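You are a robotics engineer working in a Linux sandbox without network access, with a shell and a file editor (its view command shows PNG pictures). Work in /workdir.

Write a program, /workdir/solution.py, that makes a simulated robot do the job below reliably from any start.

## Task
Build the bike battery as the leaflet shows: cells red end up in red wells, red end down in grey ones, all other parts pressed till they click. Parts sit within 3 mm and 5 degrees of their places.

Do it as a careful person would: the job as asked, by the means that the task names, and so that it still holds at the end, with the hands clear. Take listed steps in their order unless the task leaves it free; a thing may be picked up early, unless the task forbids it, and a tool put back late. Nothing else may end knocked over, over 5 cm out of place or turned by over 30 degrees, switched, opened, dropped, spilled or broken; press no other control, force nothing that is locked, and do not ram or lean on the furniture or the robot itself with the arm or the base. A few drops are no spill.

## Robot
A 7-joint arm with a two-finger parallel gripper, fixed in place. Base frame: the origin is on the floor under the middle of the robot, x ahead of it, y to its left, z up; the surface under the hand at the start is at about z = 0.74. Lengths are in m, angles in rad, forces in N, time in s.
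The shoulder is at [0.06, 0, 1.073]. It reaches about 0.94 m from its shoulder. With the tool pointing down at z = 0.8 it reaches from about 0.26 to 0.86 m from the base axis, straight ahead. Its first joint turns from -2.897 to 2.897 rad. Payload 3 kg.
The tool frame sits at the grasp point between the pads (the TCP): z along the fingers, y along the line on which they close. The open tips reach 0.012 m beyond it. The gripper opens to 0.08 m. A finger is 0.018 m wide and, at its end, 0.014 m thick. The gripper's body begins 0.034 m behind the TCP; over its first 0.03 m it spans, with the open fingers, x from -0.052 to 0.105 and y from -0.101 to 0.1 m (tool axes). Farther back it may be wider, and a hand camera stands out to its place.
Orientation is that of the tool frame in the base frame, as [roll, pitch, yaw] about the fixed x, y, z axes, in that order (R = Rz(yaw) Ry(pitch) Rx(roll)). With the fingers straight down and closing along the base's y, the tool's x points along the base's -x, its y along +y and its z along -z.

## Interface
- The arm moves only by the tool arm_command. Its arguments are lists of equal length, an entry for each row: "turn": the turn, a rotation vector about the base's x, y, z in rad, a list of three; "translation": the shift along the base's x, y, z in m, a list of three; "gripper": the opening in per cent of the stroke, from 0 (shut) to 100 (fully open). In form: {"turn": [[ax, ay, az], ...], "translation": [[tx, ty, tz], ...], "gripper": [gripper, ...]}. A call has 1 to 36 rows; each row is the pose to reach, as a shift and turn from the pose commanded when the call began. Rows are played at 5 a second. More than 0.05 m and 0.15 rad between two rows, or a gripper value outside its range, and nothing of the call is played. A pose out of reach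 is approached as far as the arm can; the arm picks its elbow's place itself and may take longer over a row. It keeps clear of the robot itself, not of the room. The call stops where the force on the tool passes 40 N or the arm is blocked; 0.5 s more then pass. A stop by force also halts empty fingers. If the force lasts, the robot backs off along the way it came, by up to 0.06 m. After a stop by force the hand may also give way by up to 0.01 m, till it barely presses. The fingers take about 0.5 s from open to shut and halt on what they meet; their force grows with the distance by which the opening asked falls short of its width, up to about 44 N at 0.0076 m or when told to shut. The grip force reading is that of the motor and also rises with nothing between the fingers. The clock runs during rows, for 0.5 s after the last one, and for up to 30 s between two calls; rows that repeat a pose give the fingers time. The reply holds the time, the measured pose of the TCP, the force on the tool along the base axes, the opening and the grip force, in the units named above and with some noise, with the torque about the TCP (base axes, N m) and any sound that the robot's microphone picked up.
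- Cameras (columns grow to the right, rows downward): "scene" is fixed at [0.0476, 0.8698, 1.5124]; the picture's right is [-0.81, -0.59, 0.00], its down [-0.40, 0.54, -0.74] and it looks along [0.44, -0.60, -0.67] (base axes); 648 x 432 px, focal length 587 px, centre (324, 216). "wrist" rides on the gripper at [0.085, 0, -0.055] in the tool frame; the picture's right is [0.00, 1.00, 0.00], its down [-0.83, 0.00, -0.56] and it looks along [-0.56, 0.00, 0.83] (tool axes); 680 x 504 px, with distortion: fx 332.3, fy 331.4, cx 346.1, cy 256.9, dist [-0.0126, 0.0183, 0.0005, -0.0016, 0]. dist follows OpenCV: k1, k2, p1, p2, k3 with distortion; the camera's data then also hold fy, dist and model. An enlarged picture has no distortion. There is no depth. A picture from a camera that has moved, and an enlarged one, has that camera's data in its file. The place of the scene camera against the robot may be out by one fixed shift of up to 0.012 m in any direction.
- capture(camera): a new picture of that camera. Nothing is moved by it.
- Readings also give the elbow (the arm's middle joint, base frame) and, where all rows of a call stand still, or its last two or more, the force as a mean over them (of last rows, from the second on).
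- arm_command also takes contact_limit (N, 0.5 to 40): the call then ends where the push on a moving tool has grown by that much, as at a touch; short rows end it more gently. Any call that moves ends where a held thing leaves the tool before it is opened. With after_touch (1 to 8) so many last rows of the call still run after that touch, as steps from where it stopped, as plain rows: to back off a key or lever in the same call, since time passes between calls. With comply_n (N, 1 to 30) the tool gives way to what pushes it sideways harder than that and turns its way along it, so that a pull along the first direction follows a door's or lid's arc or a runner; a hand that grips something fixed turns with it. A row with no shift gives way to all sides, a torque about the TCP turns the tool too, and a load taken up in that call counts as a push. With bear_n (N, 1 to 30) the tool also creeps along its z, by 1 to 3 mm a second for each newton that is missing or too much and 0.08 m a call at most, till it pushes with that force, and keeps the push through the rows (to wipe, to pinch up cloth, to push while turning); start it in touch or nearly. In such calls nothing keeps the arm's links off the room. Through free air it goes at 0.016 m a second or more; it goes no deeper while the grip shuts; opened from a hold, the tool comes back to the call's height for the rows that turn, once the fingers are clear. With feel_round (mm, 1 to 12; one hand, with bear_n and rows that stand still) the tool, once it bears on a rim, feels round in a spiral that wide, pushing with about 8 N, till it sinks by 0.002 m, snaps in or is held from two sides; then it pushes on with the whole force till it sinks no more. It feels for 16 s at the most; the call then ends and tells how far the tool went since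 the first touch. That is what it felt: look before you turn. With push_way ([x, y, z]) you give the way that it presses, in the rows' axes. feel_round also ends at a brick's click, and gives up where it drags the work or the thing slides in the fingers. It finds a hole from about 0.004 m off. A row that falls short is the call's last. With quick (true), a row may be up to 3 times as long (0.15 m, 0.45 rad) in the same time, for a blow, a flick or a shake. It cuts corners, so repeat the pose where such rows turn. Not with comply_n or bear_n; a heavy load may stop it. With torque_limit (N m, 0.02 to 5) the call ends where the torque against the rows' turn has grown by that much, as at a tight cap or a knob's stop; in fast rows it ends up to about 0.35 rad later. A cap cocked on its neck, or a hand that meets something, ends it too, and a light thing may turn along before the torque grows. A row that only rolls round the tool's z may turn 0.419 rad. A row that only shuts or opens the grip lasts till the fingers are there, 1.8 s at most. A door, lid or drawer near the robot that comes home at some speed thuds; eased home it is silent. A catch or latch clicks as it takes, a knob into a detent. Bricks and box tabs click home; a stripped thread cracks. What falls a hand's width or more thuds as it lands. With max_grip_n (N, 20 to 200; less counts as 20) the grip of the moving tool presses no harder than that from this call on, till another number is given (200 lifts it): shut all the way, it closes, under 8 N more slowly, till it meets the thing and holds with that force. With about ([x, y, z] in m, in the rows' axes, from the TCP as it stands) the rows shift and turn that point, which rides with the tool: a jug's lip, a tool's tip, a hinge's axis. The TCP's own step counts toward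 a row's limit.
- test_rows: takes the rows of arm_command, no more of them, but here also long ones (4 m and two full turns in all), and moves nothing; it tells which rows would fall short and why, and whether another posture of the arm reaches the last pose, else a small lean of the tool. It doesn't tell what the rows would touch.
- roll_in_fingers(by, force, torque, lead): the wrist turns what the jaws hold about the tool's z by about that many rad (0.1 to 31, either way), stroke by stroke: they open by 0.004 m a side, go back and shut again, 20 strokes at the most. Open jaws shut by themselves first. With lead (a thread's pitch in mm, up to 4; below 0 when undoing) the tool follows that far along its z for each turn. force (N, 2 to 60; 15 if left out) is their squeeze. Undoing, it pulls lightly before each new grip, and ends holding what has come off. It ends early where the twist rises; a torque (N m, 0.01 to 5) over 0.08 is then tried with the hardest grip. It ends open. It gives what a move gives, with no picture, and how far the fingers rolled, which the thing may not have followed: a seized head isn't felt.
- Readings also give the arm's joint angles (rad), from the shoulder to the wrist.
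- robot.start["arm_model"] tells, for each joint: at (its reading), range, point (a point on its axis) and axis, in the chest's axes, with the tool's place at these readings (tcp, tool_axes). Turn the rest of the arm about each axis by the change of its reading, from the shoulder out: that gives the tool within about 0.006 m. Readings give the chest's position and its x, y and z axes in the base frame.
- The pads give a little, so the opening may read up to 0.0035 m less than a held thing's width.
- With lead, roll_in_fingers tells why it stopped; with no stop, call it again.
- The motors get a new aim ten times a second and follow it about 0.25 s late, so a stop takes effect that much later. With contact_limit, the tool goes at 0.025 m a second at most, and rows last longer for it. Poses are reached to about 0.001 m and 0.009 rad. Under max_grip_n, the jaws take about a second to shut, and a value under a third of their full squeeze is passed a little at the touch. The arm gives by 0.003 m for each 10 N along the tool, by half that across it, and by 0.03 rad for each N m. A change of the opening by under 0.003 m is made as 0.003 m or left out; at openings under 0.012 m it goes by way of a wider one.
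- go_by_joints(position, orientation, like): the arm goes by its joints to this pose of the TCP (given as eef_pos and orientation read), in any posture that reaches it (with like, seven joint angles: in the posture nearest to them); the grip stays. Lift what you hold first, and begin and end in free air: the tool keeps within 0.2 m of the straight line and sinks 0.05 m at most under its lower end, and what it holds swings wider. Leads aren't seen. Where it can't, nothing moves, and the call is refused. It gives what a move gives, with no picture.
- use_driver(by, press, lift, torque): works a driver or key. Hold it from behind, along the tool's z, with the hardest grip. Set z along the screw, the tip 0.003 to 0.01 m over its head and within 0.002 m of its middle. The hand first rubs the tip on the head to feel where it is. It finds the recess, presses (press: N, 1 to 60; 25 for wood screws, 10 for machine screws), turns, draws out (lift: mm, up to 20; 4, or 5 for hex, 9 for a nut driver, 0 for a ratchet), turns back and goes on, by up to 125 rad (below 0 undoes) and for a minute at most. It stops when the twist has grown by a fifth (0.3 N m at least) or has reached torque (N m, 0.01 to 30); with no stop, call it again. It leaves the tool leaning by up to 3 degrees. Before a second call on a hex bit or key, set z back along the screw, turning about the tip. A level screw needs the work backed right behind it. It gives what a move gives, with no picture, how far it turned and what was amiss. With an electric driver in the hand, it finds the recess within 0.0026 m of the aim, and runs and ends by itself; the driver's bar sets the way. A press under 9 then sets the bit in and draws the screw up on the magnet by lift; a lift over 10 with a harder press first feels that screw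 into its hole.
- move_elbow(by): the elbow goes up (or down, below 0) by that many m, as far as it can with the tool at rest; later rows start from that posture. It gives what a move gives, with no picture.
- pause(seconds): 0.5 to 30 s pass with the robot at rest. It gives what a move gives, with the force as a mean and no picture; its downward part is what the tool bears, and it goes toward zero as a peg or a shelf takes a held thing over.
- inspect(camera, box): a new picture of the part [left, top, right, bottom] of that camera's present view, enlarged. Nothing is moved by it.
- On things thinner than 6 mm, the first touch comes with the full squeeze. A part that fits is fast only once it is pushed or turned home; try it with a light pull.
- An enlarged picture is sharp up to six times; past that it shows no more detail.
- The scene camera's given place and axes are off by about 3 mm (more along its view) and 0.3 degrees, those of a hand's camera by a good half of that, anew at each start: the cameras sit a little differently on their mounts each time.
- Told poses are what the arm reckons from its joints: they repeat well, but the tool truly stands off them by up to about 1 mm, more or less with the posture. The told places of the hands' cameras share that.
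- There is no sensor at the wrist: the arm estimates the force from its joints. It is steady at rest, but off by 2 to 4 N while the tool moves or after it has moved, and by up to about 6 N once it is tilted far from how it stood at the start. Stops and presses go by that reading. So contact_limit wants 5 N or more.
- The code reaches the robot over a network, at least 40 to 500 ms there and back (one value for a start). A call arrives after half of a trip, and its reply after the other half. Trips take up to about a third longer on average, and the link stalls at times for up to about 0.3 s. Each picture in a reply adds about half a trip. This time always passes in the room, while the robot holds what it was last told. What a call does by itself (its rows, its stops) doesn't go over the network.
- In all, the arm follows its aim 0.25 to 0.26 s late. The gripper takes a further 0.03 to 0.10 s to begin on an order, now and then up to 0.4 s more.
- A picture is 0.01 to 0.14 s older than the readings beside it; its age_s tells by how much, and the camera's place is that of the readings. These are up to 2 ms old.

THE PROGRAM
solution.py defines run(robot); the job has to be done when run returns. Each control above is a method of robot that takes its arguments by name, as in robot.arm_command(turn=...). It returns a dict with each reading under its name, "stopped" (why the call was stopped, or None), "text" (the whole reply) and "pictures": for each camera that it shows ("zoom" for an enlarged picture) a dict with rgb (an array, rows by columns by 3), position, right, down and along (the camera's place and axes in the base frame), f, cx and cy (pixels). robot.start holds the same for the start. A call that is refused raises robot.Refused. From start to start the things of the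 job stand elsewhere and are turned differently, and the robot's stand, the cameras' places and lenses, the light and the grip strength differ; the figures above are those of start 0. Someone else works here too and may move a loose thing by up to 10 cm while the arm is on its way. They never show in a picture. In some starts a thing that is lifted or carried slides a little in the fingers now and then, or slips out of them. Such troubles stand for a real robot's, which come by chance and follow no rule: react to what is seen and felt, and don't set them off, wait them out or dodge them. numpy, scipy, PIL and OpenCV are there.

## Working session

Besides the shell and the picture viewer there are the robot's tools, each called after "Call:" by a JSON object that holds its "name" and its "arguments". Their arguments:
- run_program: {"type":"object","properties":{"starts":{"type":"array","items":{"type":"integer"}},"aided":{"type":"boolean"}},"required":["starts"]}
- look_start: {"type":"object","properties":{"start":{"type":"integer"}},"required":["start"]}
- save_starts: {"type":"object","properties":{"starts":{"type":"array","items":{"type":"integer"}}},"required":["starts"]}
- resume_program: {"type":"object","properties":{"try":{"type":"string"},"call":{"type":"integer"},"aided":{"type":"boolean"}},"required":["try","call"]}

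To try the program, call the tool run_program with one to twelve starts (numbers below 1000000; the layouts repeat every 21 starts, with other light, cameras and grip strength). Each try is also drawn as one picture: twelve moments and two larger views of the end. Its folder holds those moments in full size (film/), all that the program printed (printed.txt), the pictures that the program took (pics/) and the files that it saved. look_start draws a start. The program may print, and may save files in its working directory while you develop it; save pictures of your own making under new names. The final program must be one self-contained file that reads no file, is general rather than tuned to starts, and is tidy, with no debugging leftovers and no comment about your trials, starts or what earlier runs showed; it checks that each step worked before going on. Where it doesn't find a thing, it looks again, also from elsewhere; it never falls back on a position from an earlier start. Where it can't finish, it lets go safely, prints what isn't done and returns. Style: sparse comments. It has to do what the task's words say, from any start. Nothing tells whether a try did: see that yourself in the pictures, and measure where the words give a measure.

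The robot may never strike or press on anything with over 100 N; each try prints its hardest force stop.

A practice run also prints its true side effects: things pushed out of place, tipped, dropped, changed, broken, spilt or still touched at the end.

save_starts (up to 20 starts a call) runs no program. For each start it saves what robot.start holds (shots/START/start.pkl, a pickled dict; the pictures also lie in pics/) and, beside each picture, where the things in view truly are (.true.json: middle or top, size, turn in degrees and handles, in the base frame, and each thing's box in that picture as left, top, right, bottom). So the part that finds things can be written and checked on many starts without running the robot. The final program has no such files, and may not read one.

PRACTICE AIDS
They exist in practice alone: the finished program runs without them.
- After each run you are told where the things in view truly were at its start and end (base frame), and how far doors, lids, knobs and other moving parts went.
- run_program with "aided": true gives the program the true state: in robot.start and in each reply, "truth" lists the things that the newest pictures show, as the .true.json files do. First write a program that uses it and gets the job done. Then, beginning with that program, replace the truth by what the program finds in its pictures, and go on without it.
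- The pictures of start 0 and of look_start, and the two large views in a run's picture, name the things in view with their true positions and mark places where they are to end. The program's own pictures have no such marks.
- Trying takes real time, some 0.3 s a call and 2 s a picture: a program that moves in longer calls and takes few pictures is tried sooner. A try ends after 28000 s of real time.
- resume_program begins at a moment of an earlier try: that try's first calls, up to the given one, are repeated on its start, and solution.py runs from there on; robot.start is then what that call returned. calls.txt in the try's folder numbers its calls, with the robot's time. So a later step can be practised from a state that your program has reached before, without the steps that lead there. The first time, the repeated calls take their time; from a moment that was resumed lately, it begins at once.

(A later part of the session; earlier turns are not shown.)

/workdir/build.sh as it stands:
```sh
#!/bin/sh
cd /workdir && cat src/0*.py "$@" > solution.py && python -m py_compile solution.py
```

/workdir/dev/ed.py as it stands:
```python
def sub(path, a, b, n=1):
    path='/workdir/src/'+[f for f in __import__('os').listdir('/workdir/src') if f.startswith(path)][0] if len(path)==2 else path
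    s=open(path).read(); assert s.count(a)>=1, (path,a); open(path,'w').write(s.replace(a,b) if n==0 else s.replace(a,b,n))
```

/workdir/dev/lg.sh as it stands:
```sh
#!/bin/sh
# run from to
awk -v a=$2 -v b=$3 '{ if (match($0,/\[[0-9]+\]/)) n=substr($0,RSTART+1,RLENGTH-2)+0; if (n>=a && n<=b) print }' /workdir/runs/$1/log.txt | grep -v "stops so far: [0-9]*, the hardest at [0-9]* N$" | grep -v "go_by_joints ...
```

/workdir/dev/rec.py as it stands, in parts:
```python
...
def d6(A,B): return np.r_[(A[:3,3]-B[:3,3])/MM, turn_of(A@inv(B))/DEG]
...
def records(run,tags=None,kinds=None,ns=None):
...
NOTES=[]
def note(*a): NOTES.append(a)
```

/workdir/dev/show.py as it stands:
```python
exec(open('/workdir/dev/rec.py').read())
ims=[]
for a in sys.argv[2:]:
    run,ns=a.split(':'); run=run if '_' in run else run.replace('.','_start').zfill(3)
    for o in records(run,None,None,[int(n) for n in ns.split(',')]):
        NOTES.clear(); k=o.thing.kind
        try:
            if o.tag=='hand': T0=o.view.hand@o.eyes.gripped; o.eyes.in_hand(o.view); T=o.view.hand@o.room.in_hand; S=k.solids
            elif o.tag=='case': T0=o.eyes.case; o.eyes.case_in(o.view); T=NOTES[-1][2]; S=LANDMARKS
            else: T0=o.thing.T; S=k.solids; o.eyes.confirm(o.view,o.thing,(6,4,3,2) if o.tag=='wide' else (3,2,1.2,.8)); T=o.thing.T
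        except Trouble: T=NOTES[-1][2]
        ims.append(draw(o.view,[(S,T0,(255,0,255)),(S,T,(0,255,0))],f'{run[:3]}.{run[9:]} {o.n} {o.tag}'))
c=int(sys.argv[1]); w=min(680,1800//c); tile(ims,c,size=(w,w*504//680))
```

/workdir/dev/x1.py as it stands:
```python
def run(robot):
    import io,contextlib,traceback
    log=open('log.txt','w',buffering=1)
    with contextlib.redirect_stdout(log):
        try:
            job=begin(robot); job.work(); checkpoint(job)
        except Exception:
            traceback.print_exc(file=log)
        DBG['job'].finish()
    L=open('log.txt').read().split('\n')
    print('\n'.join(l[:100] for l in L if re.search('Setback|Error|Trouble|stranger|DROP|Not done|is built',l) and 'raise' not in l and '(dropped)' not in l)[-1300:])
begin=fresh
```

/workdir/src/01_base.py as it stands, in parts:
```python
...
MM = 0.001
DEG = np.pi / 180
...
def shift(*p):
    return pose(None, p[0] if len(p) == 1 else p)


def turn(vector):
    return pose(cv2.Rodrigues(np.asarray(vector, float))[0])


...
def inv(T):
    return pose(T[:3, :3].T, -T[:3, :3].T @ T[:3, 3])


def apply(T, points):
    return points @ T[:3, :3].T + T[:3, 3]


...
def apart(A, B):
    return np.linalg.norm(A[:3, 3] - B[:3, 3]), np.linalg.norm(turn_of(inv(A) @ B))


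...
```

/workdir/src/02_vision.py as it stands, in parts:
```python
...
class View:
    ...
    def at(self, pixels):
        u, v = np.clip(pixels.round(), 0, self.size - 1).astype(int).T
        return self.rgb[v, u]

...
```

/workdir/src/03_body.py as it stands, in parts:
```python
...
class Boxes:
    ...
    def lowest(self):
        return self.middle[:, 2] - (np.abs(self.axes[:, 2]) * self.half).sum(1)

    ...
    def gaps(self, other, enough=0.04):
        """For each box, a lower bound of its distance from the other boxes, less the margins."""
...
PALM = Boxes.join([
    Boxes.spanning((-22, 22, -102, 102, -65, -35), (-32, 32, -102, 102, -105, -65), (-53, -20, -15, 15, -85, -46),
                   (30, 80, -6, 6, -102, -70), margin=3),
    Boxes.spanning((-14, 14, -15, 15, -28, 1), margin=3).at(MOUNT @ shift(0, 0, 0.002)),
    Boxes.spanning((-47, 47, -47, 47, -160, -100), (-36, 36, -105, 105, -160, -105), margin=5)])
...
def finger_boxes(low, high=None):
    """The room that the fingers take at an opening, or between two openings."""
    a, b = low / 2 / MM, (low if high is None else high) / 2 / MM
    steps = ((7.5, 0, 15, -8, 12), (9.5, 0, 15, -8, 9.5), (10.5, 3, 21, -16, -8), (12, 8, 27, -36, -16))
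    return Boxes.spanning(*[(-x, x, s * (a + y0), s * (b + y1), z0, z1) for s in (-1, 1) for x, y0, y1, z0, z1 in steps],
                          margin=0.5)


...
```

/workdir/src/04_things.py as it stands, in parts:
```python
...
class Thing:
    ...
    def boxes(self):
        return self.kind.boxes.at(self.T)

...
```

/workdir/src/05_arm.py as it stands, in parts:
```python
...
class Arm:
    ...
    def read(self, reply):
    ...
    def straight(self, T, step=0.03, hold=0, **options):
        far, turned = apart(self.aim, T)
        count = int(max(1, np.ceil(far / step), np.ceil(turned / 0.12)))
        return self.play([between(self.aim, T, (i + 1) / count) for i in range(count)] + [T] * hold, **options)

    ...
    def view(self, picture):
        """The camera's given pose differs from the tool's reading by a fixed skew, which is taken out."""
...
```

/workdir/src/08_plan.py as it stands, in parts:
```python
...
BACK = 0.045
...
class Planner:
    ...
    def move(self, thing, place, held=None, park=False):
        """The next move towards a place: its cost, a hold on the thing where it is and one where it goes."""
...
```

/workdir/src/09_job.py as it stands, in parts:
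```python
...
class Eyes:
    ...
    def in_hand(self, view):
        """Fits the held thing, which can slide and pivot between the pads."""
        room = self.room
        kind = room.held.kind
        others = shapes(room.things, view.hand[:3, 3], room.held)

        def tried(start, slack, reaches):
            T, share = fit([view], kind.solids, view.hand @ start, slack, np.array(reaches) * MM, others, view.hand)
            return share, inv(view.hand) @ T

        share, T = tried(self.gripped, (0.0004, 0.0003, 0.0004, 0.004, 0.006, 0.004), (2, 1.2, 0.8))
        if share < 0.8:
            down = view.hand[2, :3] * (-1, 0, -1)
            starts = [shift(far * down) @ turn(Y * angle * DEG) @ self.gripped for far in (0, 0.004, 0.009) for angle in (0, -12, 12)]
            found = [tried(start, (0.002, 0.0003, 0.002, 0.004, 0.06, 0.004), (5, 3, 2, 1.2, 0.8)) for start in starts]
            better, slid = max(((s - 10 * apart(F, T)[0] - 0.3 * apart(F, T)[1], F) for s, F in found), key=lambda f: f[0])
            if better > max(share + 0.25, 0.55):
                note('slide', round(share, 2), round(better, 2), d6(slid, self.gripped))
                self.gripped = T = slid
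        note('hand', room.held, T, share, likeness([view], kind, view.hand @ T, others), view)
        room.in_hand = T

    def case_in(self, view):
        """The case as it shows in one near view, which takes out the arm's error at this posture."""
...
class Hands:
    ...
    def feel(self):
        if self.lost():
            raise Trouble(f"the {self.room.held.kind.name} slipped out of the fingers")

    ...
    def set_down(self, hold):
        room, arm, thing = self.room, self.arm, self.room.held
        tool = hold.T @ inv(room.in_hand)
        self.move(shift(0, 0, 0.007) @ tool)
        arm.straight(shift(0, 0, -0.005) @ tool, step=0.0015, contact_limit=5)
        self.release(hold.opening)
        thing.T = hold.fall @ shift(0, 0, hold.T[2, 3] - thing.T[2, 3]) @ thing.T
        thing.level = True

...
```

View /workdir/v/a.png

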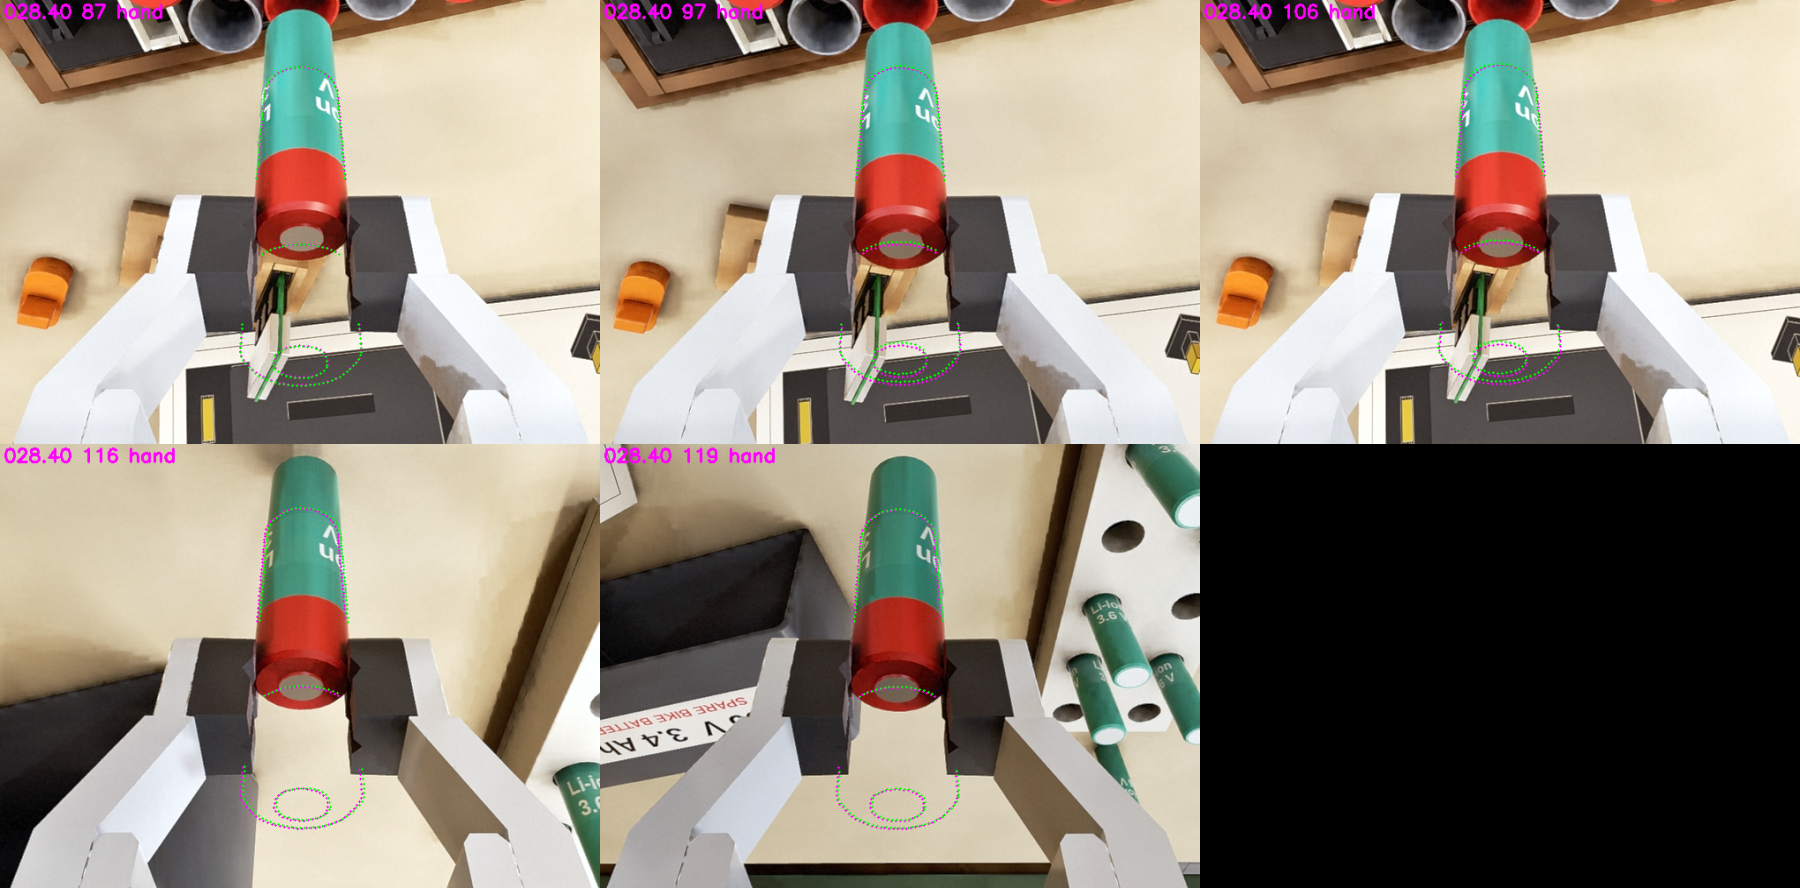

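```bash
cd /workdir && export OMP_NUM_THREADS=1; dev/lg.sh 028_start40 60 82 170; cat dev/rec.py; echo; for f in runs/02[1278]*/log.txt; do grep -E "hand moved" $f | awk -v f=${f:5:12} '{s=$(NF-2)+0; if (s<0.6) print f,$1,"share",$(NF-2),"like",$NF}'; done; grep -h "slide" runs/02[1278]*/log.txt
```

```text
  [62] audit [ 0.37  0.53  0.3  -0.38  0.17  0.  ] share 0.79 right 0.89 wrong 0.45
[62] t=114 PLAN a cell, red end up 0.0 w18 t0o8>t0o8 home=True from [ 88.27 202.68  32.5 ]
  [65] wide cell moved [-0.16 -0.04  0.01  0.    0.    0.  ] share 0.75 like 0.71
  [67] close cell moved [-0.12 -0.13  0.15  0.    0.    0.  ] share 0.71 like 0.74
  [69] down [ 0.23 -0.27  0.27  0.02 -0.12 -0.35]
  [72] grip 18.3 48.2
  [74] hand moved [ 0.16 -0.15  0.06  0.    0.07 -0.  ] share 0.22 like 0.14
  [77] hand moved [-0.04 -0.27 -0.15  0.09  0.02 -0.  ] share 0.22 like 0.16
  [78] case [0.08 0.33 0.11 0.   0.   0.  ] share 0.80
    [82] {'contact_limit': 7} at [ 19.99 -24.89  89.53] F [-0.2 -0.2  1.9] w 16.8 | stopped in row 5: touch
  [82] touch [ 0.73  0.58 25.81  0.21 -0.04 -0.04] [-0.2 -0.2  1.9]
import glob,sys,pickle,time
for f in sorted(glob.glob('/workdir/src/0*.py')): exec(open(f).read())
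np.set_printoptions(precision=2, suppress=True, linewidth=220)
sys.path.insert(0,'/workdir/dev'); from tile import tile
KINDS={k.name:k for k in (CASE,CELL,BRIDGE,BOARD,FUSE,CAP,COVER,TRAY,STAND,LEAFLET)}
def d6(A,B): return np.r_[(A[:3,3]-B[:3,3])/MM, turn_of(A@inv(B))/DEG]
class NS: pass
def records(run,tags=None,kinds=None,ns=None):
    with open(f'/workdir/runs/{run}/fits.pkl','rb') as f:
        while True:
            try: r=pickle.load(f)
            except EOFError: return
            if tags and r['tag'] not in tags or kinds and r['things'][r['index']][0] not in kinds or ns and r['n'] not in ns: continue
            v=View.__new__(View); vars(v).update(r['view']); v.rgb=cv2.imdecode(v.png,1)/np.float32(255); v.scores={}; v.hidden=[(finger_solids(v.width),v.hand)]
            room=Room.__new__(Room); room.things=[]; room.table=r['table']; room.edges=r['edges']; room.in_hand=r['in_hand']; room.arm=None; room.walls=[]
            for n,x in r['things']:
                t=Thing(KINDS[n],None); vars(t).update(x); room.things.append(t)
            o=NS(); o.view=v; o.room=room; o.thing=room.things[r['index']]; room.held=o.thing if r['tag'] in('hand','case') else None
            o.eyes=Eyes(room); o.eyes.case=r['case']; o.eyes.gripped=r['gripped']; o.n=r['n']; o.tag=r['tag']; o.run=run
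            yield o
def draw(view,items,label='',gamma=0.8,scale=1):
    im=(view.rgb[...,::-1]**gamma*255).astype(np.uint8).copy()
    im=cv2.resize(im,None,fx=scale,fy=scale,interpolation=cv2.INTER_CUBIC)
    for solids,T,col in items:
        p,_,_=outline(view,solids,T,(),5)
        for u in view.project(apply(T,p)): cv2.circle(im,tuple(((u+0.5)*scale-0.5).round().astype(int)),1,col,-1)
    cv2.putText(im,label,(4,20),0,0.7,(255,0,255),2)
    return im
NOTES=[]
def note(*a): NOTES.append(a)

021_start16/ [499] share 0.58 like 0.44
021_start17/ [385] share 0.04 like 0.95
021_start17/ [457] share 0.49 like 0.99
021_start17/ [583] share 0.52 like 0.91
021_start23/ [489] share 0.57 like 1.00
021_start28/ [389] share 0.45 like 0.96
022_start18/ [553] share 0.52 like 1.00
022_start21/ [443] share 0.06 like 0.82
022_start24/ [166] share 0.53 like 0.67
022_start24/ [699] share 0.58 like 1.00
022_start24/ [701] share 0.54 like 1.00
022_start24/ [820] share 0.13 like 1.00
022_start24/ [822] share 0.11 like 1.00
022_start25/ [516] share 0.35 like 1.00
027_start30/ [489] share 0.58 like 1.00
027_start32/ [627] share 0.42 like 1.00
027_start34/ [553] share 0.56 like 0.97
028_start36/ [555] share 0.58 like 1.00
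028_start40/ [74] share 0.22 like 0.14
028_start40/ [77] share 0.22 like 0.16
028_start40/ [87] share 0.26 like 0.20
028_start40/ [97] share 0.23 like 0.27
028_start40/ [106] share 0.25 like 0.27
028_start40/ [116] share 0.16 like 0.29
028_start40/ [119] share 0.13 like 0.27
028_start40/ [493] share 0.49 like 0.44
028_start42/ [556] share 0.53 like 1.00
028_start43/ [527] share 0.53 like 1.00
  [385] slide 0.04 0.97 [-0.02  0.06  2.91 -0.04 -0.42  0.04]
  [457] slide 0.49 0.95 [ 0.47  0.08  1.74  0.02 -7.33 -0.06]
  [583] slide 0.52 0.95 [-3.9   0.03  1.29 -0.01  0.02 -0.  ]
  [389] slide 0.45 0.91 [ 2.83 -0.09  0.76  0.03 12.97 -0.03]
  [443] slide 0.06 0.91 [ 0.36 -0.24  3.41 -0.    1.03  0.08]
  [516] slide 0.35 0.64 [-1.14 -0.29  0.13  0.06 -0.05 -0.02]
```

```bash
cd /workdir && export OMP_NUM_THREADS=1; python - <<'E'
exec(open('dev/ed.py').read())
sub('09','''        if share < 0.8:
            down = view.hand[2, :3] * (-1, 0, -1)
            starts = [shift(far * down) @ turn(Y * angle * DEG) @ self.gripped for far in (0, 0.004, 0.009) for angle in (0, -12, 12)]
            found = [tried(start, (0.002, 0.0003, 0.002, 0.004, 0.06, 0.004), (5, 3, 2, 1.2, 0.8)) for start in starts]
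            better, slid = max(((s - 10 * apart(F, T)[0] - 0.3 * apart(F, T)[1], F) for s, F in found), key=lambda f: f[0])
            if better > max(share + 0.25, 0.55):
                note('slide', round(share, 2), round(better, 2), d6(slid, self.gripped))
                self.gripped = T = slid
''','''        down = view.hand[2, :3] * (-1, 0, -1)
        for enough, slides, angles in ((0.8, (0, 4, 9), (0, -12, 12)), (0.45, (0, 7, 14, 19, 25), (0, -15, 15, -32, 32))):
            if share >= enough:
                break
            starts = [shift(far * MM * down) @ turn(Y * angle * DEG) @ self.gripped for far in slides for angle in angles]
            found = [tried(start, (0.002, 0.0003, 0.002, 0.004, 0.06, 0.004), (5, 3, 2, 1.2, 0.8)) for start in starts]
            better, slid = max(((s - 8 * apart(F, T)[0] - 0.3 * apart(F, T)[1], F) for s, F in found), key=lambda f: f[0])
            note('search', round(share, 2), round(better, 2), d6(slid, self.gripped))
            if better > max(share + 0.25, 0.55):
                share, T, self.gripped = better, slid, slid
''')
sub('09','''        self.move(shift(0, 0, 0.007) @ tool)
        arm.straight(shift(0, 0, -0.005) @ tool, step=0.0015, contact_limit=5)
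''','''        arm.straight(shift(0, 0, 0.007) @ tool, step=0.005, contact_limit=9)
        self.feel()
        arm.straight(shift(0, 0, -0.005) @ tool, step=0.0015, contact_limit=5)
''')
E
cat > dev/h9.py <<'E'
exec(open('/workdir/dev/rec.py').read())
import re
for lg in sorted(glob.glob('/workdir/runs/0[12]*/log.txt')):
    run=lg.split('/')[-2]
    if run<'017': continue
    ns=[int(m[0]) for m in re.findall(r'\[(\d+)\] hand moved .* share (\S+) like',open(lg).read()) if float(m[1])<0.5]
    if not ns: continue
    for o in records(run,['hand'],None,ns):
        NOTES.clear(); g=o.eyes.gripped.copy(); t=time.time(); o.eyes.in_hand(o.view)
        print(run,o.n,o.thing.kind.name,[n[1:] for n in NOTES if n[0]=='search'],'CHANGED' if np.abs(g-o.eyes.gripped).max()>0 else '',f'like {NOTES[-1][4]:.2f} {time.time()-t:.1f}s')
E
python dev/h9.py | sed 's/array//g; s/np.float64//g; s/  */ /g'
```

```text
017_start11 513 cover [((0.41), (0.62), ([-1. , 0.32, -1.13, -0.07, 0.3 , -0.05])), ((0.41), (0.65), ([ 0.56, 0.32, -1.17, -0.07, 0.19, -0.06]))] like 1.00 1.1s
017_start3 406 bridge [] like 0.91 0.0s
017_start3 493 control board [] like 1.00 0.1s
017_start3 580 cover [((0.75), (0.76), ([-0. , -0.05, -0.09, 0.01, -0.01, -0.01]))] like 1.00 0.3s
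017_start5 252 bridge [((0.3), (0.28), ([-0.25, -0. , 0.17, -0.01, 0.62, -0.03])), ((0.3), (0.28), ([-0.25, -0. , 0.17, -0.01, 0.62, -0.03]))] like 0.78 1.1s
017_start5 254 bridge [((0.29), (0.31), ([-0.06, 0.04, 0.03, -0.02, 1.13, -0.02])), ((0.29), (0.31), ([-0.06, 0.04, 0.03, -0.02, 1.13, -0.02]))] like 0.72 1.2s
017_start7 500 fuse [] like 0.99 0.0s
018_start15 514 cover [((0.69), (0.71), ([ 0.01, -0.03, 0.01, 0. , 0.01, 0.02]))] like 1.00 0.2s
018_start5 263 bridge [((0.29), (0.31), ([ 0.03, 0.03, -0.14, -0.01, 0.99, -0.02])), ((0.29), (0.31), ([ 0.03, 0.03, -0.14, -0.01, 0.99, -0.02]))] like 0.80 1.2s
018_start5 265 bridge [((0.29), (0.31), ([-0.1 , 0.07, 0.09, -0.02, 1.16, -0.03])), ((0.29), (0.31), ([-0.1 , 0.07, 0.09, -0.02, 1.16, -0.03]))] like 0.73 1.2s
018_start7 399 bridge [((0.43), (0.52), ([-1.46, -0.5 , 1.8 , 0.06, -2.99, -0.1 ])), ((0.43), (0.44), ([ 0.58, -0.11, -0.08, -0.01, -0.54, 0.04]))] like 0.68 1.0s
018_start7 412 bridge [] like 0.98 0.0s
018_start7 534 cover [((0.71), (0.64), ([-0.23, 0.03, 9.74, -0.01, -0.18, -0.12]))] like 1.00 0.3s
019_start16 318 bridge [] like 0.95 0.0s
021_start17 385 bridge [] like 0.95 0.0s
021_start17 457 bridge [] like 0.99 0.0s
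021_start28 389 bridge [] like 0.95 0.0s
022_start21 443 bridge [] like 0.82 0.0s
022_start24 820 cover [((0.13), (0.48), ([ 3.48, -0.23, 1.31, 0.04, -0.74, 0.11])), ((0.13), (0.45), ([ 3.5 , -0.45, 3.91, 0.09, 1.12, -0.12]))] like 1.00 0.7s
022_start24 822 cover [((0.11), (0.47), ([ 3.45, -0.24, 1.24, 0.05, -0.71, 0.14])), ((0.11), (0.43), ([ 3.42, -0.49, 1.68, 0.1 , -0.46, 0.21]))] like 1.00 0.6s
022_start25 516 cover [((0.63), (0.63), ([-0.01, -0.01, -0.01, 0. , -0. , 0.01]))] like 1.00 0.4s
023_start26 436 bridge [] like 0.97 0.0s
027_start32 627 cover [((0.42), (0.67), ([-1.45, -0.58, -0.23, 0.13, 0. , 0.01])), ((0.42), (0.67), ([-1.45, -0.58, -0.25, 0.12, -0.03, 0.01]))] CHANGED like 1.00 1.1s
028_start40 74 cell [((0.22), (0.31), ([-0.32, -0.16, 2.85, 0.08, 2.44, -0. ])), ((0.22), (0.67), ([-0.16, -0.12, 25.17, 0.11, -0.25, -0. ]))] CHANGED like 0.84 1.1s
028_start40 77 cell [((0.21), (0.31), ([ 1.93, 0.1 , 4.36, -0.03, 11.57, 0. ])), ((0.21), (0.78), ([-0.05, -0.34, 25.22, 0.33, 0.25, -0. ]))] CHANGED like 0.95 0.9s
028_start40 87 cell [((0.25), (0.29), ([ 5.41, 0.23, 7.46, -0.06, 14.85, 0. ])), ((0.25), (0.78), ([ 1.75, -0.29, 22.01, 0.32, 3.75, -0.01]))] CHANGED like 0.98 1.0s
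028_start40 97 cell [((0.23), (0.36), ([ 2.6 , 0.16, 8.27, -0.18, 12.59, 0.02])), ((0.23), (0.83), ([ 0.38, -0.2 , 20.29, 0.29, 0.51, -0. ]))] CHANGED like 0.98 1.0s
028_start40 106 cell [((0.26), (0.37), ([ 3.5 , 0.14, 7.78, -0.04, 11.69, 0. ])), ((0.26), (0.83), ([ 0.35, -0.31, 20.4 , 0.34, 0.6 , -0. ]))] CHANGED like 0.98 1.0s
028_start40 116 cell [((0.15), (0.23), ([ 6.34, -0.33, 4.09, 0.18, 15.39, -0.02])), ((0.15), (0.75), ([ 1.59, 0.39, 20.42, -0.35, 2.81, 0.01]))] CHANGED like 0.99 1.0s
028_start40 119 cell [((0.12), (0.21), ([ 1.64, 0.42, -2.16, -0.18, 4.16, 0.01])), ((0.12), (0.71), ([ 1.69, 0.16, 20.2 , -0.1 , 3.09, 0. ]))] CHANGED like 1.00 1.0s
028_start40 493 fuse [((0.49), (0.52), ([-0.63, 0.03, -0.11, -0.01, -4.85, -0. ]))] like 0.45 0.2s
```

```bash
cd /workdir && export OMP_NUM_THREADS=1; sed -i 's/(0.45, (0, 7, 14, 19, 25), /(0.45, (0, 7, 14, 20, 26, 33), /' src/09_job.py; ./build.sh dev/x_dbg.py dev/x1.py; cat dev/p10.py; cat src/03_body.py | sed -n 1,100p; sed -n '285,289p' runs/028_start43/calls.txt | cut -c1-400
```

```text
exec(open('/workdir/dev/p6.py').read().split("if __name__=='__main__':\n  print")[0])
for a in sys.argv[1:]:
    run,n=a.split(':'); job=load(run.replace('.','_start'),int(n)); t0=time.time()
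    try: sim(job)
    except Trouble as e: print('TROUBLE',e)
    print(a,f'{time.time()-t0:.0f}s')
# ---------------------------------------------------------------- the robot's body

class Boxes:
    """Turned boxes, each with the margin that it wants round it."""

    def __init__(self, middle, axes, half, margin):
        self.middle, self.axes, self.half, self.margin = middle, axes, half, margin

    @staticmethod
    def spanning(*spans, margin=0.0):
        """From (x0, x1, y0, y1, z0, z1) in mm."""
        s = np.array(spans, float).reshape(-1, 3, 2) * MM
        return Boxes(s.mean(2), np.tile(np.eye(3), (len(s), 1, 1)), np.abs(s[..., 1] - s[..., 0]) / 2,
                     np.full(len(s), margin * MM))

    @staticmethod
    def join(many):
        many = list(many) or [Boxes.spanning()]
        return Boxes(*(np.concatenate([getattr(b, k) for b in many]) for k in ("middle", "axes", "half", "margin")))

    def some(self, which):
        return Boxes(self.middle[which], self.axes[which], self.half[which], self.margin[which])

    def at(self, poses):
        T = np.reshape(poses, (-1, 4, 4))
        middle = np.einsum("nij,kj->nki", T[:, :3, :3], self.middle) + T[:, None, :3, 3]
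        return Boxes(middle.reshape(-1, 3), (T[:, None, :3, :3] @ self.axes).reshape(-1, 3, 3),
                     np.tile(self.half, (len(T), 1)), np.tile(self.margin, len(T)))

    def corners(self):
        signs = np.array(list(itertools.product((-1, 1), repeat=3)))
        return self.middle[:, None] + (signs * self.half[:, None]) @ self.axes.swapaxes(1, 2)

    def lowest(self):
        return self.middle[:, 2] - (np.abs(self.axes[:, 2]) * self.half).sum(1)

    def highest(self):
        return self.middle[:, 2] + (np.abs(self.axes[:, 2]) * self.half).sum(1)

    def distance(self, points):
        local = np.einsum("nkj,kji->nki", points[:, None] - self.middle, self.axes)
        return np.linalg.norm(np.maximum(np.abs(local) - self.half, 0), axis=2)

    def gaps(self, other, enough=0.04):
        """For each box, a lower bound of its distance from the other boxes, less the margins."""
        result = np.full(len(self.middle), enough)
        margins = self.margin[:, None] + other.margin
        bound = other.distance(self.middle) - np.linalg.norm(self.half, axis=1)[:, None] - margins
        i, j = np.nonzero(bound < enough)
        if len(i):
            a, b = self.axes[i].swapaxes(1, 2), other.axes[j].swapaxes(1, 2)
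            ways = np.concatenate([a, b, np.cross(a[:, :, None], b[:, None]).reshape(-1, 9, 3)], 1)
            length = np.linalg.norm(ways, axis=2)
            gap = (np.abs(ways @ (self.middle[i] - other.middle[j])[..., None])
                   - np.abs(ways @ self.axes[i]) @ self.half[i, :, None]
                   - np.abs(ways @ other.axes[j]) @ other.half[j, :, None])[..., 0]
            gap = np.where(length > 1e-3, gap / np.maximum(length, 1e-3), -1).max(1)
            np.minimum.at(result, i, gap - margins[i, j])
        return result


STROKE = 0.08
MOUNT = frame(np.array([-0.827, 0, -0.562]), [-0.562, 0, 0.827], [0.085, 0, -0.055])
PALM = Boxes.join([
    Boxes.spanning((-22, 22, -102, 102, -65, -35), (-32, 32, -102, 102, -105, -65), (-53, -20, -15, 15, -85, -46),
                   (30, 80, -6, 6, -102, -70), margin=3),
    Boxes.spanning((-14, 14, -15, 15, -28, 1), margin=3).at(MOUNT @ shift(0, 0, 0.002)),
    Boxes.spanning((-47, 47, -47, 47, -160, -100), (-36, 36, -105, 105, -160, -105), margin=5)])
WRIST = Boxes.spanning((-140, 20, -50, 50, -85, 55), (-50, 52, -50, 50, -30, 30), margin=8)
FOREARM = Boxes.spanning((-55, 55, -60, 130, -200, 25), (-28, 28, -60, 130, 25, 55), (-60, 60, -60, 60, -420, -200), margin=10)


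def finger_boxes(low, high=None):
    """The room that the fingers take at an opening, or between two openings."""
    a, b = low / 2 / MM, (low if high is None else high) / 2 / MM
    steps = ((7.5, 0, 15, -8, 12), (9.5, 0, 15, -8, 9.5), (10.5, 3, 21, -16, -8), (12, 8, 27, -36, -16))
    return Boxes.spanning(*[(-x, x, s * (a + y0), s * (b + y1), z0, z1) for s in (-1, 1) for x, y0, y1, z0, z1 in steps],
                          margin=0.5)


def finger_solids(opening):
    w = opening / 2 / MM
    tip = [(x, y, z) for x in (-10, 10) for y in (-1.5, 16) for z in (-9, 11.5)]
    shank = [(x, y, z) for x in (-12, 12) for y, z in ((6, -8), (16, -8), (28, -24), (28, -40), (10, -40), (10, -24))]
    return [Solid((np.array(p) + (0, w, 0)) * (1, s, 1) * MM) for s in (-1, 1) for p in (tip, shank)]


def spins(axis, angles):
    i, j = (axis + 1) % 3, (axis + 2) % 3
    R = np.zeros(np.shape(angles) + (3, 3))
    R[..., axis, axis] = 1
    R[..., i, i] = R[..., j, j] = np.cos(angles)
    R[..., j, i] = np.sin(angles)
    R[..., i, j] = -R[..., j, i]
    return R


class Kinematics:
    """Forward and inverse kinematics of the arm, with its lengths taken from the robot's own model."""

285 379.2 s inspect
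286 380.1 s arm_command
287 382.1 s arm_command
288 382.9 s arm_command
289 383.6 s arm_command
```

```bash
cd /workdir && export OMP_NUM_THREADS=1; cat > /tmp/g.py <<'E'
exec(open('/workdir/dev/rec.py').read())
for o in records('028_start43',['close'],None,[285]):
    hand=o.view.hand@shift(0,0,BACK)
    print('tool',apply(inv(o.eyes.case),hand[:3,3])/MM, hand[:3,:3])
    for t in o.room.things:
        g=PALM.at(hand).gaps(t.boxes()); f=finger_boxes(0.028).at(hand).gaps(t.boxes())
        if min(g.min(),f.min())<0.03: print(t.kind.name,t.placed,g/MM,f.min()/MM)
    print('table',(PALM.at(hand).lowest()-o.room.table)/MM,(finger_boxes(0.028).at(hand).lowest()-o.room.table)/MM)
E
python /tmp/g.py; python dev/show.py 3 028.43:283,285,292; grep -l "contact_limit': 9.*passed its limit" runs/0[12]*/log.txt
```

```text
tool [178.26 -62.07  25.62] [[ 0.53 -0.79  0.31]
 [-0.68 -0.62 -0.4 ]
 [ 0.5  -0.   -0.86]]
leaflet False [ 0.85 18.65 40.   40.   40.   40.   40.  ] 31.344561999753953
cell True [40.   23.39 40.   40.   40.   40.   16.48] 40.0
bridge False [30.99 40.   40.   40.   40.   40.   40.  ] 0.9029580447886278
bridge True [37.3  18.97 40.   40.   40.   40.   12.07] 40.0
table [ 44.74  65.6   38.61 101.2  111.96  88.27  98.13] [11.48 12.63 27.24 33.39 11.47 12.62 27.23 33.38]
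runs/028_start43/log.txt
```

View /workdir/v/a.png

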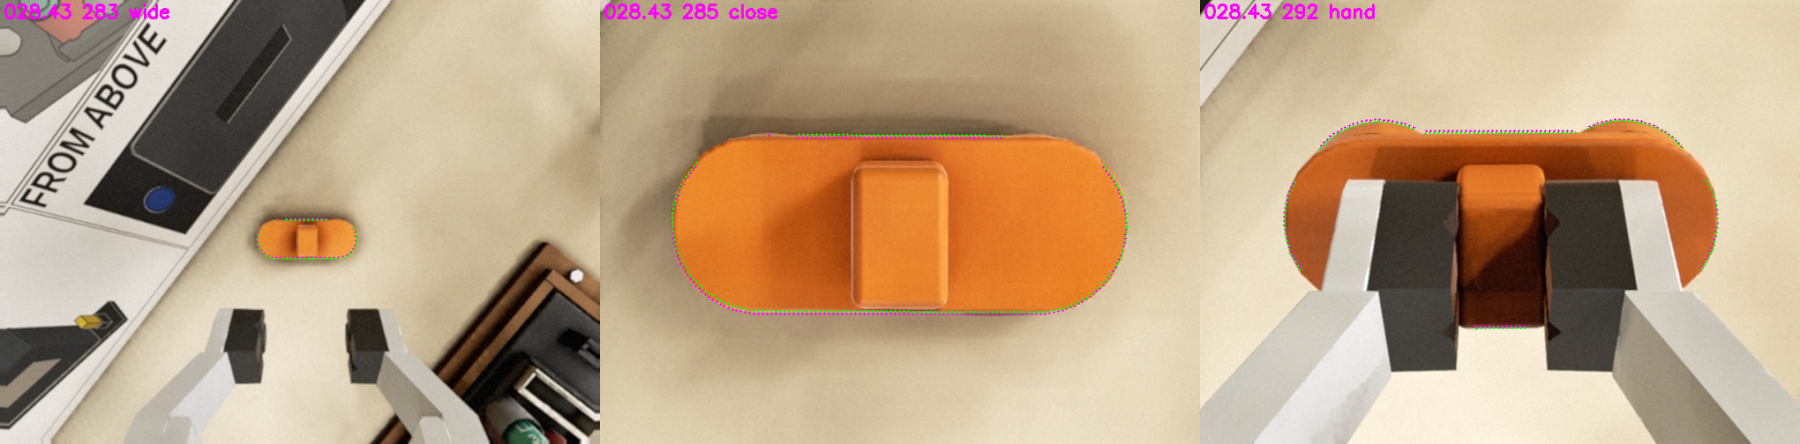

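Call:
{"name": "run_program", "arguments": {"starts": [44,45,46,47,48,49,50]}}

```text
start 44: the program ran to its end; ended at 885 s after 518 calls; force stops 0; side effects: none; picture: runs/029_start44/film.png
truly, at the start (base frame, m): battery cell middle [0.719, 0.233, 0.772], turned 35.0 degrees; battery cell middle [0.851, 0.054, 0.772], turned -84.0 degrees; battery cell middle [0.674, 0.114, 0.776], turned -62.0 degrees; battery cell middle [0.708, 0.079, 0.776], turned -25.0 degrees; battery cell middle [0.64, 0.08, 0.776], turned 12.0 degrees; battery cell middle [0.673, 0.046, 0.776], turned 49.0 degrees; battery cell middle [0.606, 0.047, 0.776], turned 86.0 degrees; battery cell middle [0.639, 0.013, 0.776], turned 123.0 degrees; battery cell middle [0.39, -0.153, 0.772], turned 144.0 degrees; battery cell middle [0.605, -0.021, 0.776], turned -163.0 degrees; cell bridge middle [0.467, -0.614, 0.751], turned -163.0 degrees; cell bridge middle [0.254, -0.285, 0.751], turned 49.0 degrees; cell bridge middle [0.3, -0.476, 0.751], turned 89.0 degrees; cell bridge middle [0.217, -0.584, 0.751], turned 7.0 degrees; cell bridge middle [0.172, -0.367, 0.751], turned -29.0 degrees; control board middle [0.528, -0.395, 0.776], turned -149.0 degrees
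truly, at the end (base frame, m): plug-in fuse middle [0.437, -0.257, 0.773], turned -134.0 degrees; battery hood middle [0.51, -0.184, 0.808], turned 45.0 degrees; battery base middle [0.51, -0.184, 0.762], turned -135.0 degrees; parts holder middle [0.502, -0.41, 0.751], turned -149.0 degrees; cell holder middle [0.657, 0.063, 0.752], turned -136.0 degrees; leaflet middle [0.707, -0.488, 0.873], turned -133.0 degrees
The battery is built.

start 45: the program ran to its end; ended at 864 s after 597 calls; force stops 1, the hardest at 40 N; side effects: none; picture: runs/029_start45/film.png
truly, at the start (base frame, m): battery cell middle [0.444, 0.502, 0.772], turned -29.0 degrees; battery cell middle [0.558, 0.621, 0.772], turned 89.0 degrees; battery cell middle [0.564, 0.49, 0.776], turned -12.0 degrees; battery cell middle [0.612, 0.493, 0.776], turned 25.0 degrees; battery cell middle [0.482, 0.39, 0.772], turned 35.0 degrees; battery cell middle [0.615, 0.445, 0.776], turned 99.0 degrees; battery cell middle [0.571, 0.394, 0.776], turned 136.0 degrees; battery cell middle [0.789, 0.401, 0.772], turned -151.0 degrees; battery cell middle [0.447, 0.159, 0.772], turned -86.0 degrees; battery cell middle [0.622, 0.35, 0.776], turned -113.0 degrees; cell bridge middle [0.716, 0.097, 0.751], turned -164.0 degrees; cell bridge middle [0.692, -0.229, 0.751], turned 17.0 degrees; cell bridge middle [0.695, -0.32, 0.751], turned 21.0 degrees; cell bridge middle [0.76, -0.219, 0.751], turned 140.0 degrees; cell bridge middle [0.54, -0.172, 0.751], turned 107.0 degrees; control board middle [0.691, -0.046, 0.776], turned -66.0 degrees
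truly, at the end (base frame, m): plug-in fuse middle [0.591, 0.028, 0.772], turned -90.0 degrees; socket cap middle [0.589, 0.234, 0.763], turned 63.0 degrees; battery hood middle [0.59, 0.131, 0.808], turned -90.0 degrees; battery base middle [0.59, 0.131, 0.762], turned -90.0 degrees; parts holder middle [0.704, -0.074, 0.751], turned -66.0 degrees; leaflet middle [0.929, 0.067, 0.873], turned -94.0 degrees; cell holder middle [0.591, 0.444, 0.752], turned -86.0 degrees
The battery is built.

start 46: the program ran to its end; ended at 767 s after 532 calls; force stops 0; side effects: none; picture: runs/029_start46/film.png
truly, at the start (base frame, m): battery cell middle [0.438, 0.616, 0.772], turned -25.0 degrees; battery cell middle [0.692, 0.632, 0.772], turned 51.0 degrees; battery cell middle [0.439, 0.511, 0.776], turned -48.0 degrees; battery cell middle [0.48, 0.485, 0.776], turned -11.0 degrees; battery cell middle [0.413, 0.47, 0.776], turned 26.0 degrees; battery cell middle [0.454, 0.444, 0.776], turned 63.0 degrees; battery cell middle [0.388, 0.43, 0.776], turned 100.0 degrees; battery cell middle [0.428, 0.404, 0.776], turned 137.0 degrees; battery cell middle [0.367, 0.242, 0.772], turned 119.0 degrees; battery cell middle [0.403, 0.363, 0.776], turned -149.0 degrees; cell bridge middle [0.371, -0.276, 0.751], turned 140.0 degrees; cell bridge middle [0.361, 0.077, 0.751], turned 119.0 degrees; cell bridge middle [0.45, -0.112, 0.751], turned 130.0 degrees; cell bridge middle [0.676, -0.241, 0.751], turned 21.0 degrees; cell bridge middle [0.403, -0.014, 0.751], turned 98.0 degrees; control board middle [0.592, -0.025, 0.776], turned -54.0 degrees
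truly, at the end (base frame, m): plug-in fuse middle [0.491, 0.078, 0.772], turned -89.0 degrees; socket cap middle [0.49, 0.284, 0.763], turned 96.0 degrees; battery hood middle [0.49, 0.181, 0.808], turned -90.0 degrees; battery base middle [0.49, 0.181, 0.762], turned -90.0 degrees; parts holder middle [0.61, -0.049, 0.751], turned -54.0 degrees; cell holder middle [0.434, 0.457, 0.752], turned -122.0 degrees; leaflet middle [0.85, 0.168, 0.873], turned -96.0 degrees
The battery is built.

start 47: the program ran to its end; ended at 827 s after 544 calls; force stops 0; side effects: none; picture: runs/029_start47/film.png
truly, at the start (base frame, m): battery cell middle [0.446, 0.547, 0.772], turned 69.0 degrees; battery cell middle [0.635, 0.473, 0.772], turned -84.0 degrees; battery cell middle [0.526, 0.428, 0.776], turned -16.0 degrees; battery cell middle [0.574, 0.428, 0.776], turned 21.0 degrees; battery cell middle [0.404, 0.311, 0.772], turned -70.0 degrees; battery cell middle [0.574, 0.38, 0.776], turned 95.0 degrees; battery cell middle [0.526, 0.332, 0.776], turned 132.0 degrees; battery cell middle [0.574, 0.332, 0.776], turned 169.0 degrees; battery cell middle [0.665, 0.138, 0.772], turned 41.0 degrees; battery cell middle [0.574, 0.284, 0.776], turned -117.0 degrees; cell bridge middle [0.439, -0.168, 0.751], turned 137.0 degrees; cell bridge middle [0.633, 0.015, 0.751], turned -101.0 degrees; cell bridge middle [0.405, 0.035, 0.751], turned 60.0 degrees; cell bridge middle [0.453, -0.368, 0.751], turned 153.0 degrees; cell bridge middle [0.604, -0.348, 0.751], turned 3.0 degrees; control board middle [0.664, -0.089, 0.776], turned -83.0 degrees
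truly, at the end (base frame, m): plug-in fuse middle [0.541, -0.023, 0.773], turned -90.0 degrees; socket cap middle [0.54, 0.183, 0.763], turned -72.0 degrees; battery hood middle [0.54, 0.08, 0.808], turned 90.0 degrees; battery base middle [0.54, 0.08, 0.762], turned -90.0 degrees; parts holder middle [0.668, -0.118, 0.751], turned -83.0 degrees; cell holder middle [0.55, 0.38, 0.752], turned -90.0 degrees; leaflet middle [0.875, -0.056, 0.873], turned -76.0 degrees
Setback: the cover is not where it was.
The battery is built.

start 48: the program ran to its end; ended at 873 s after 600 calls; force stops 0; side effects: none; picture: runs/029_start48/film.png
truly, at the start (base frame, m): battery cell middle [0.219, 0.691, 0.772], turned -112.0 degrees; battery cell middle [0.389, 0.709, 0.772], turned 59.0 degrees; battery cell middle [0.273, 0.564, 0.776], turned 25.0 degrees; battery cell middle [0.309, 0.595, 0.776], turned 62.0 degrees; battery cell middle [0.235, 0.397, 0.772], turned 51.0 degrees; battery cell middle [0.34, 0.559, 0.776], turned 136.0 degrees; battery cell middle [0.336, 0.492, 0.776], turned 173.0 degrees; battery cell middle [0.372, 0.523, 0.776], turned -150.0 degrees; battery cell middle [0.405, 0.274, 0.772], turned 10.0 degrees; battery cell middle [0.404, 0.487, 0.776], turned -76.0 degrees; cell bridge middle [0.879, 0.096, 0.751], turned -134.0 degrees; cell bridge middle [0.691, 0.404, 0.751], turned 94.0 degrees; cell bridge middle [0.73, -0.094, 0.751], turned -10.0 degrees; cell bridge middle [0.819, -0.008, 0.751], turned 50.0 degrees; cell bridge middle [0.786, 0.294, 0.751], turned 153.0 degrees; control board middle [0.686, 0.164, 0.776], turned -33.0 degrees
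truly, at the end (base frame, m): plug-in fuse middle [0.61, 0.224, 0.772], turned -45.0 degrees; socket cap middle [0.465, 0.37, 0.763], turned -179.0 degrees; battery hood middle [0.537, 0.297, 0.808], turned -45.0 degrees; battery base middle [0.537, 0.297, 0.762], turned -45.0 degrees; parts holder middle [0.711, 0.148, 0.751], turned -33.0 degrees; cell holder middle [0.322, 0.543, 0.752], turned -49.0 degrees; leaflet middle [0.767, 0.576, 0.873], turned -46.0 degrees
The battery is built.

start 49: the program ran to its end; ended at 998 s after 572 calls; force stops 0; side effects: none; picture: runs/029_start49/film.png
truly, at the start (base frame, m): battery cell middle [0.499, 0.689, 0.772], turned 45.0 degrees; battery cell middle [0.547, 0.633, 0.772], turned 175.0 degrees; battery cell middle [0.572, 0.519, 0.776], turned -17.0 degrees; battery cell middle [0.62, 0.518, 0.776], turned 20.0 degrees; battery cell middle [0.521, 0.494, 0.772], turned -2.0 degrees; battery cell middle [0.619, 0.47, 0.776], turned 94.0 degrees; battery cell middle [0.57, 0.423, 0.776], turned 131.0 degrees; battery cell middle [0.618, 0.422, 0.776], turned 168.0 degrees; battery cell middle [0.513, 0.151, 0.772], turned 129.0 degrees; battery cell middle [0.617, 0.374, 0.776], turned -118.0 degrees; cell bridge middle [0.459, -0.004, 0.751], turned -17.0 degrees; cell bridge middle [0.767, 0.166, 0.751], turned 86.0 degrees; cell bridge middle [0.625, -0.17, 0.751], turned 10.0 degrees; cell bridge middle [0.794, -0.054, 0.751], turned -152.0 degrees; cell bridge middle [0.469, -0.272, 0.751], turned -87.0 degrees; control board middle [0.587, -0.009, 0.776], turned -92.0 degrees
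truly, at the end (base frame, m): plug-in fuse middle [0.59, 0.077, 0.773], turned -90.0 degrees; battery hood middle [0.59, 0.18, 0.808], turned 90.0 degrees; battery base middle [0.59, 0.18, 0.762], turned -90.0 degrees; parts holder middle [0.586, -0.039, 0.751], turned -92.0 degrees; cell holder middle [0.595, 0.471, 0.752], turned -91.0 degrees; leaflet middle [0.961, 0.252, 0.873], turned -82.0 degrees
Setback: the arm was stopped on its way (stopped in row 15: the held thing left the tool; the comman
The battery is built.

start 50: the program ran to its end; ended at 920 s after 604 calls; force stops 0; side effects: none; picture: runs/029_start50/film.png
truly, at the start (base frame, m): battery cell middle [0.052, 0.754, 0.772], turned -114.0 degrees; battery cell middle [0.131, 0.844, 0.772], turned -82.0 degrees; battery cell middle [0.175, 0.71, 0.776], turned 29.0 degrees; battery cell middle [0.209, 0.744, 0.776], turned 66.0 degrees; battery cell middle [0.115, 0.632, 0.772], turned -101.0 degrees; battery cell middle [0.243, 0.71, 0.776], turned 140.0 degrees; battery cell middle [0.243, 0.642, 0.776], turned 177.0 degrees; battery cell middle [0.277, 0.676, 0.776], turned -146.0 degrees; battery cell middle [0.278, 0.492, 0.749], turned 139.0 degrees; battery cell middle [0.311, 0.642, 0.776], turned -72.0 degrees; cell bridge middle [0.279, 0.436, 0.751], turned 107.0 degrees; cell bridge middle [0.617, 0.26, 0.751], turned -121.0 degrees; cell bridge middle [0.55, 0.193, 0.751], turned -163.0 degrees; cell bridge middle [0.579, 0.337, 0.751], turned 99.0 degrees; cell bridge middle [0.695, 0.23, 0.751], turned 149.0 degrees; control board middle [0.647, 0.404, 0.776], turned -40.0 degrees
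truly, at the end (base frame, m): plug-in fuse middle [0.505, 0.402, 0.772], turned -46.0 degrees; battery hood middle [0.431, 0.474, 0.808], turned 135.0 degrees; battery base middle [0.431, 0.474, 0.762], turned -45.0 degrees; parts holder middle [0.67, 0.384, 0.751], turned -40.0 degrees; cell holder middle [0.226, 0.693, 0.752], turned -45.0 degrees; leaflet middle [0.758, 0.646, 0.873], turned -56.0 degrees
Setback: the cell slipped out of the fingers.
Setback: the cell slipped out of the fingers.
The battery is built.
```

```bash
cd /workdir && export OMP_NUM_THREADS=1; for s in 45; do n=$(grep -m1 "passed its limit" runs/029_start$s/log.txt | grep -o "\[[0-9]*\]" | head -1 | tr -d '[]'); echo == $s $n; dev/lg.sh 029_start$s $((n-12)) $((n+6)) 170; done; echo; for r in 029_start47 028_start42; do grep -B4 -A1 "Setback: the cover is not" runs/$r/log.txt | cut -c1-150; done; grep -A12 "Setback: the cell slipped" runs/029_start50/log.txt | grep -E "PLAN|Setback|grip" | cut -c1-150;  grep -B3 "Setback: the cell slipped" runs/029_start50/log.txt | cut -c1-150
```

```text
== 45 541
  [529] seated [1.16 0.28 5.56 0.05 0.32 0.59] [-5.6  0.7  2.5]
    [535] {'contact_limit': 7} at [   0.07 -115.1    68.24] F [-1.4  0.3  0.4] w 0.0 | stopped in row 8: touch
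  [536] press [ 0.   0.  -0.1] [-2.88  0.32  5.1 ] 0
  [537] press [-0.2  0.2 -0.2] [-2.25 -0.72  8.62] 0
  [538] press [ 0.1 -0.4 -0.7] [-4.67  0.17 13.37] 0
  [539] press [ 0.  -0.1 -1.2] [-4.69 -1.03 17.18] 0
  [540] press [ 0.5  0.  -1.8] [-7.05 -0.08 21.79] 0
    [541] {} at [  -0.53 -115.2    62.64] F [-1.8  1.   0.7] w 9.9 | heard: snap  stopped in row 3: the force on the tool passed its limit at 40 N (the readings are from 
[543] t=784 PLAN the socket cap 1.3 w20 t23o8>t23o8 home=True from [-130.84 -365.61    0.  ]
  [546] wide socket cap moved [-0.77  0.13 -0.03  0.    0.    0.  ] share 1.00 like 0.97

    [459] go_by_joints {} at [138.69 273.9  128.94] F [0.7 0.9 0.7] w 19.0 | 
    [460] go_by_joints {} at [137.69 274.1  130.04] F [0.6 0.8 0.5] w 19.0 | 
    [461] go_by_joints {} at [137.39 273.7  104.14] F [0.5 0.7 1.1] w 19.0 | 
  [462] wide cover moved [ 0.02  0.26 -0.02 -0.   -0.   -0.01] share 0.26 like 0.37
Setback: the cover is not where it was.
    [469] go_by_joints {} at [-118.18 -139.66  360.34] F [-0.1  0.   0.6] w 79.9 | 
  [499] close cover moved [ 0.06 -0.   -0.04  0.   -0.   -0.05] share 0.84 like 0.84
    [501] arm_command {'contact_limit': 5} at [197.46 320.29  86.55] F [-0.3 -1.4 -0.5] w 35.6 | stopped in row 9: touch row's line, as far along as t
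    [502] arm_command {'bear_n': 5, 'push_way': [0, 0, -1]} at [182.86 313.19  86.55] F [ 1.5 -0.7  5.8] w 35.6 | 
  [504] wide cover moved [-2.15 -2.83 -0.02  0.    0.   -4.45] share 0.22 like 0.87
Setback: the cover is not where it was.
    [513] go_by_joints {} at [-118.18 -399.93  360.65] F [-0.6 -0.9  0.1] w 79.9 | 
Setback: the cell slipped out of the fingers.
[159] t=237 PLAN a cell, red end up 2.5 w18 t15o8>t75o8 home=True from [-92.88 108.99   9.15]
  [172] grip 17.1 45.6
Setback: the cell slipped out of the fingers.
[244] t=384 PLAN a cell, red end down 1.2 w18 t0o8>t0o3 home=True from [-13.44 239.46  36.5 ]
  [251] grip 18.1 45.7
  [137] down [ 0.09 -0.36  0.1  -0.14  0.17  0.24]
  [140] grip 17.1 44.8
    [141] arm_command {} at [-107.32  107.73   55.75] F [ 0.  -0.9 -0.7] w 0.0 | stopped in row 4: the held thing left the tool; the commanded pose is
Setback: the cell slipped out of the fingers.
--
  [218] down [-0.05 -0.27 -0.32 -0.    0.15 -0.  ]
  [221] grip 18.3 45.2
    [222] arm_command {} at [-12.95 239.85 102.35] F [-0.2 -0.5 -1.6] w 0.0 | stopped in row 4: the held thing left the tool; the commanded pose is no
Setback: the cell slipped out of the fingers.
```

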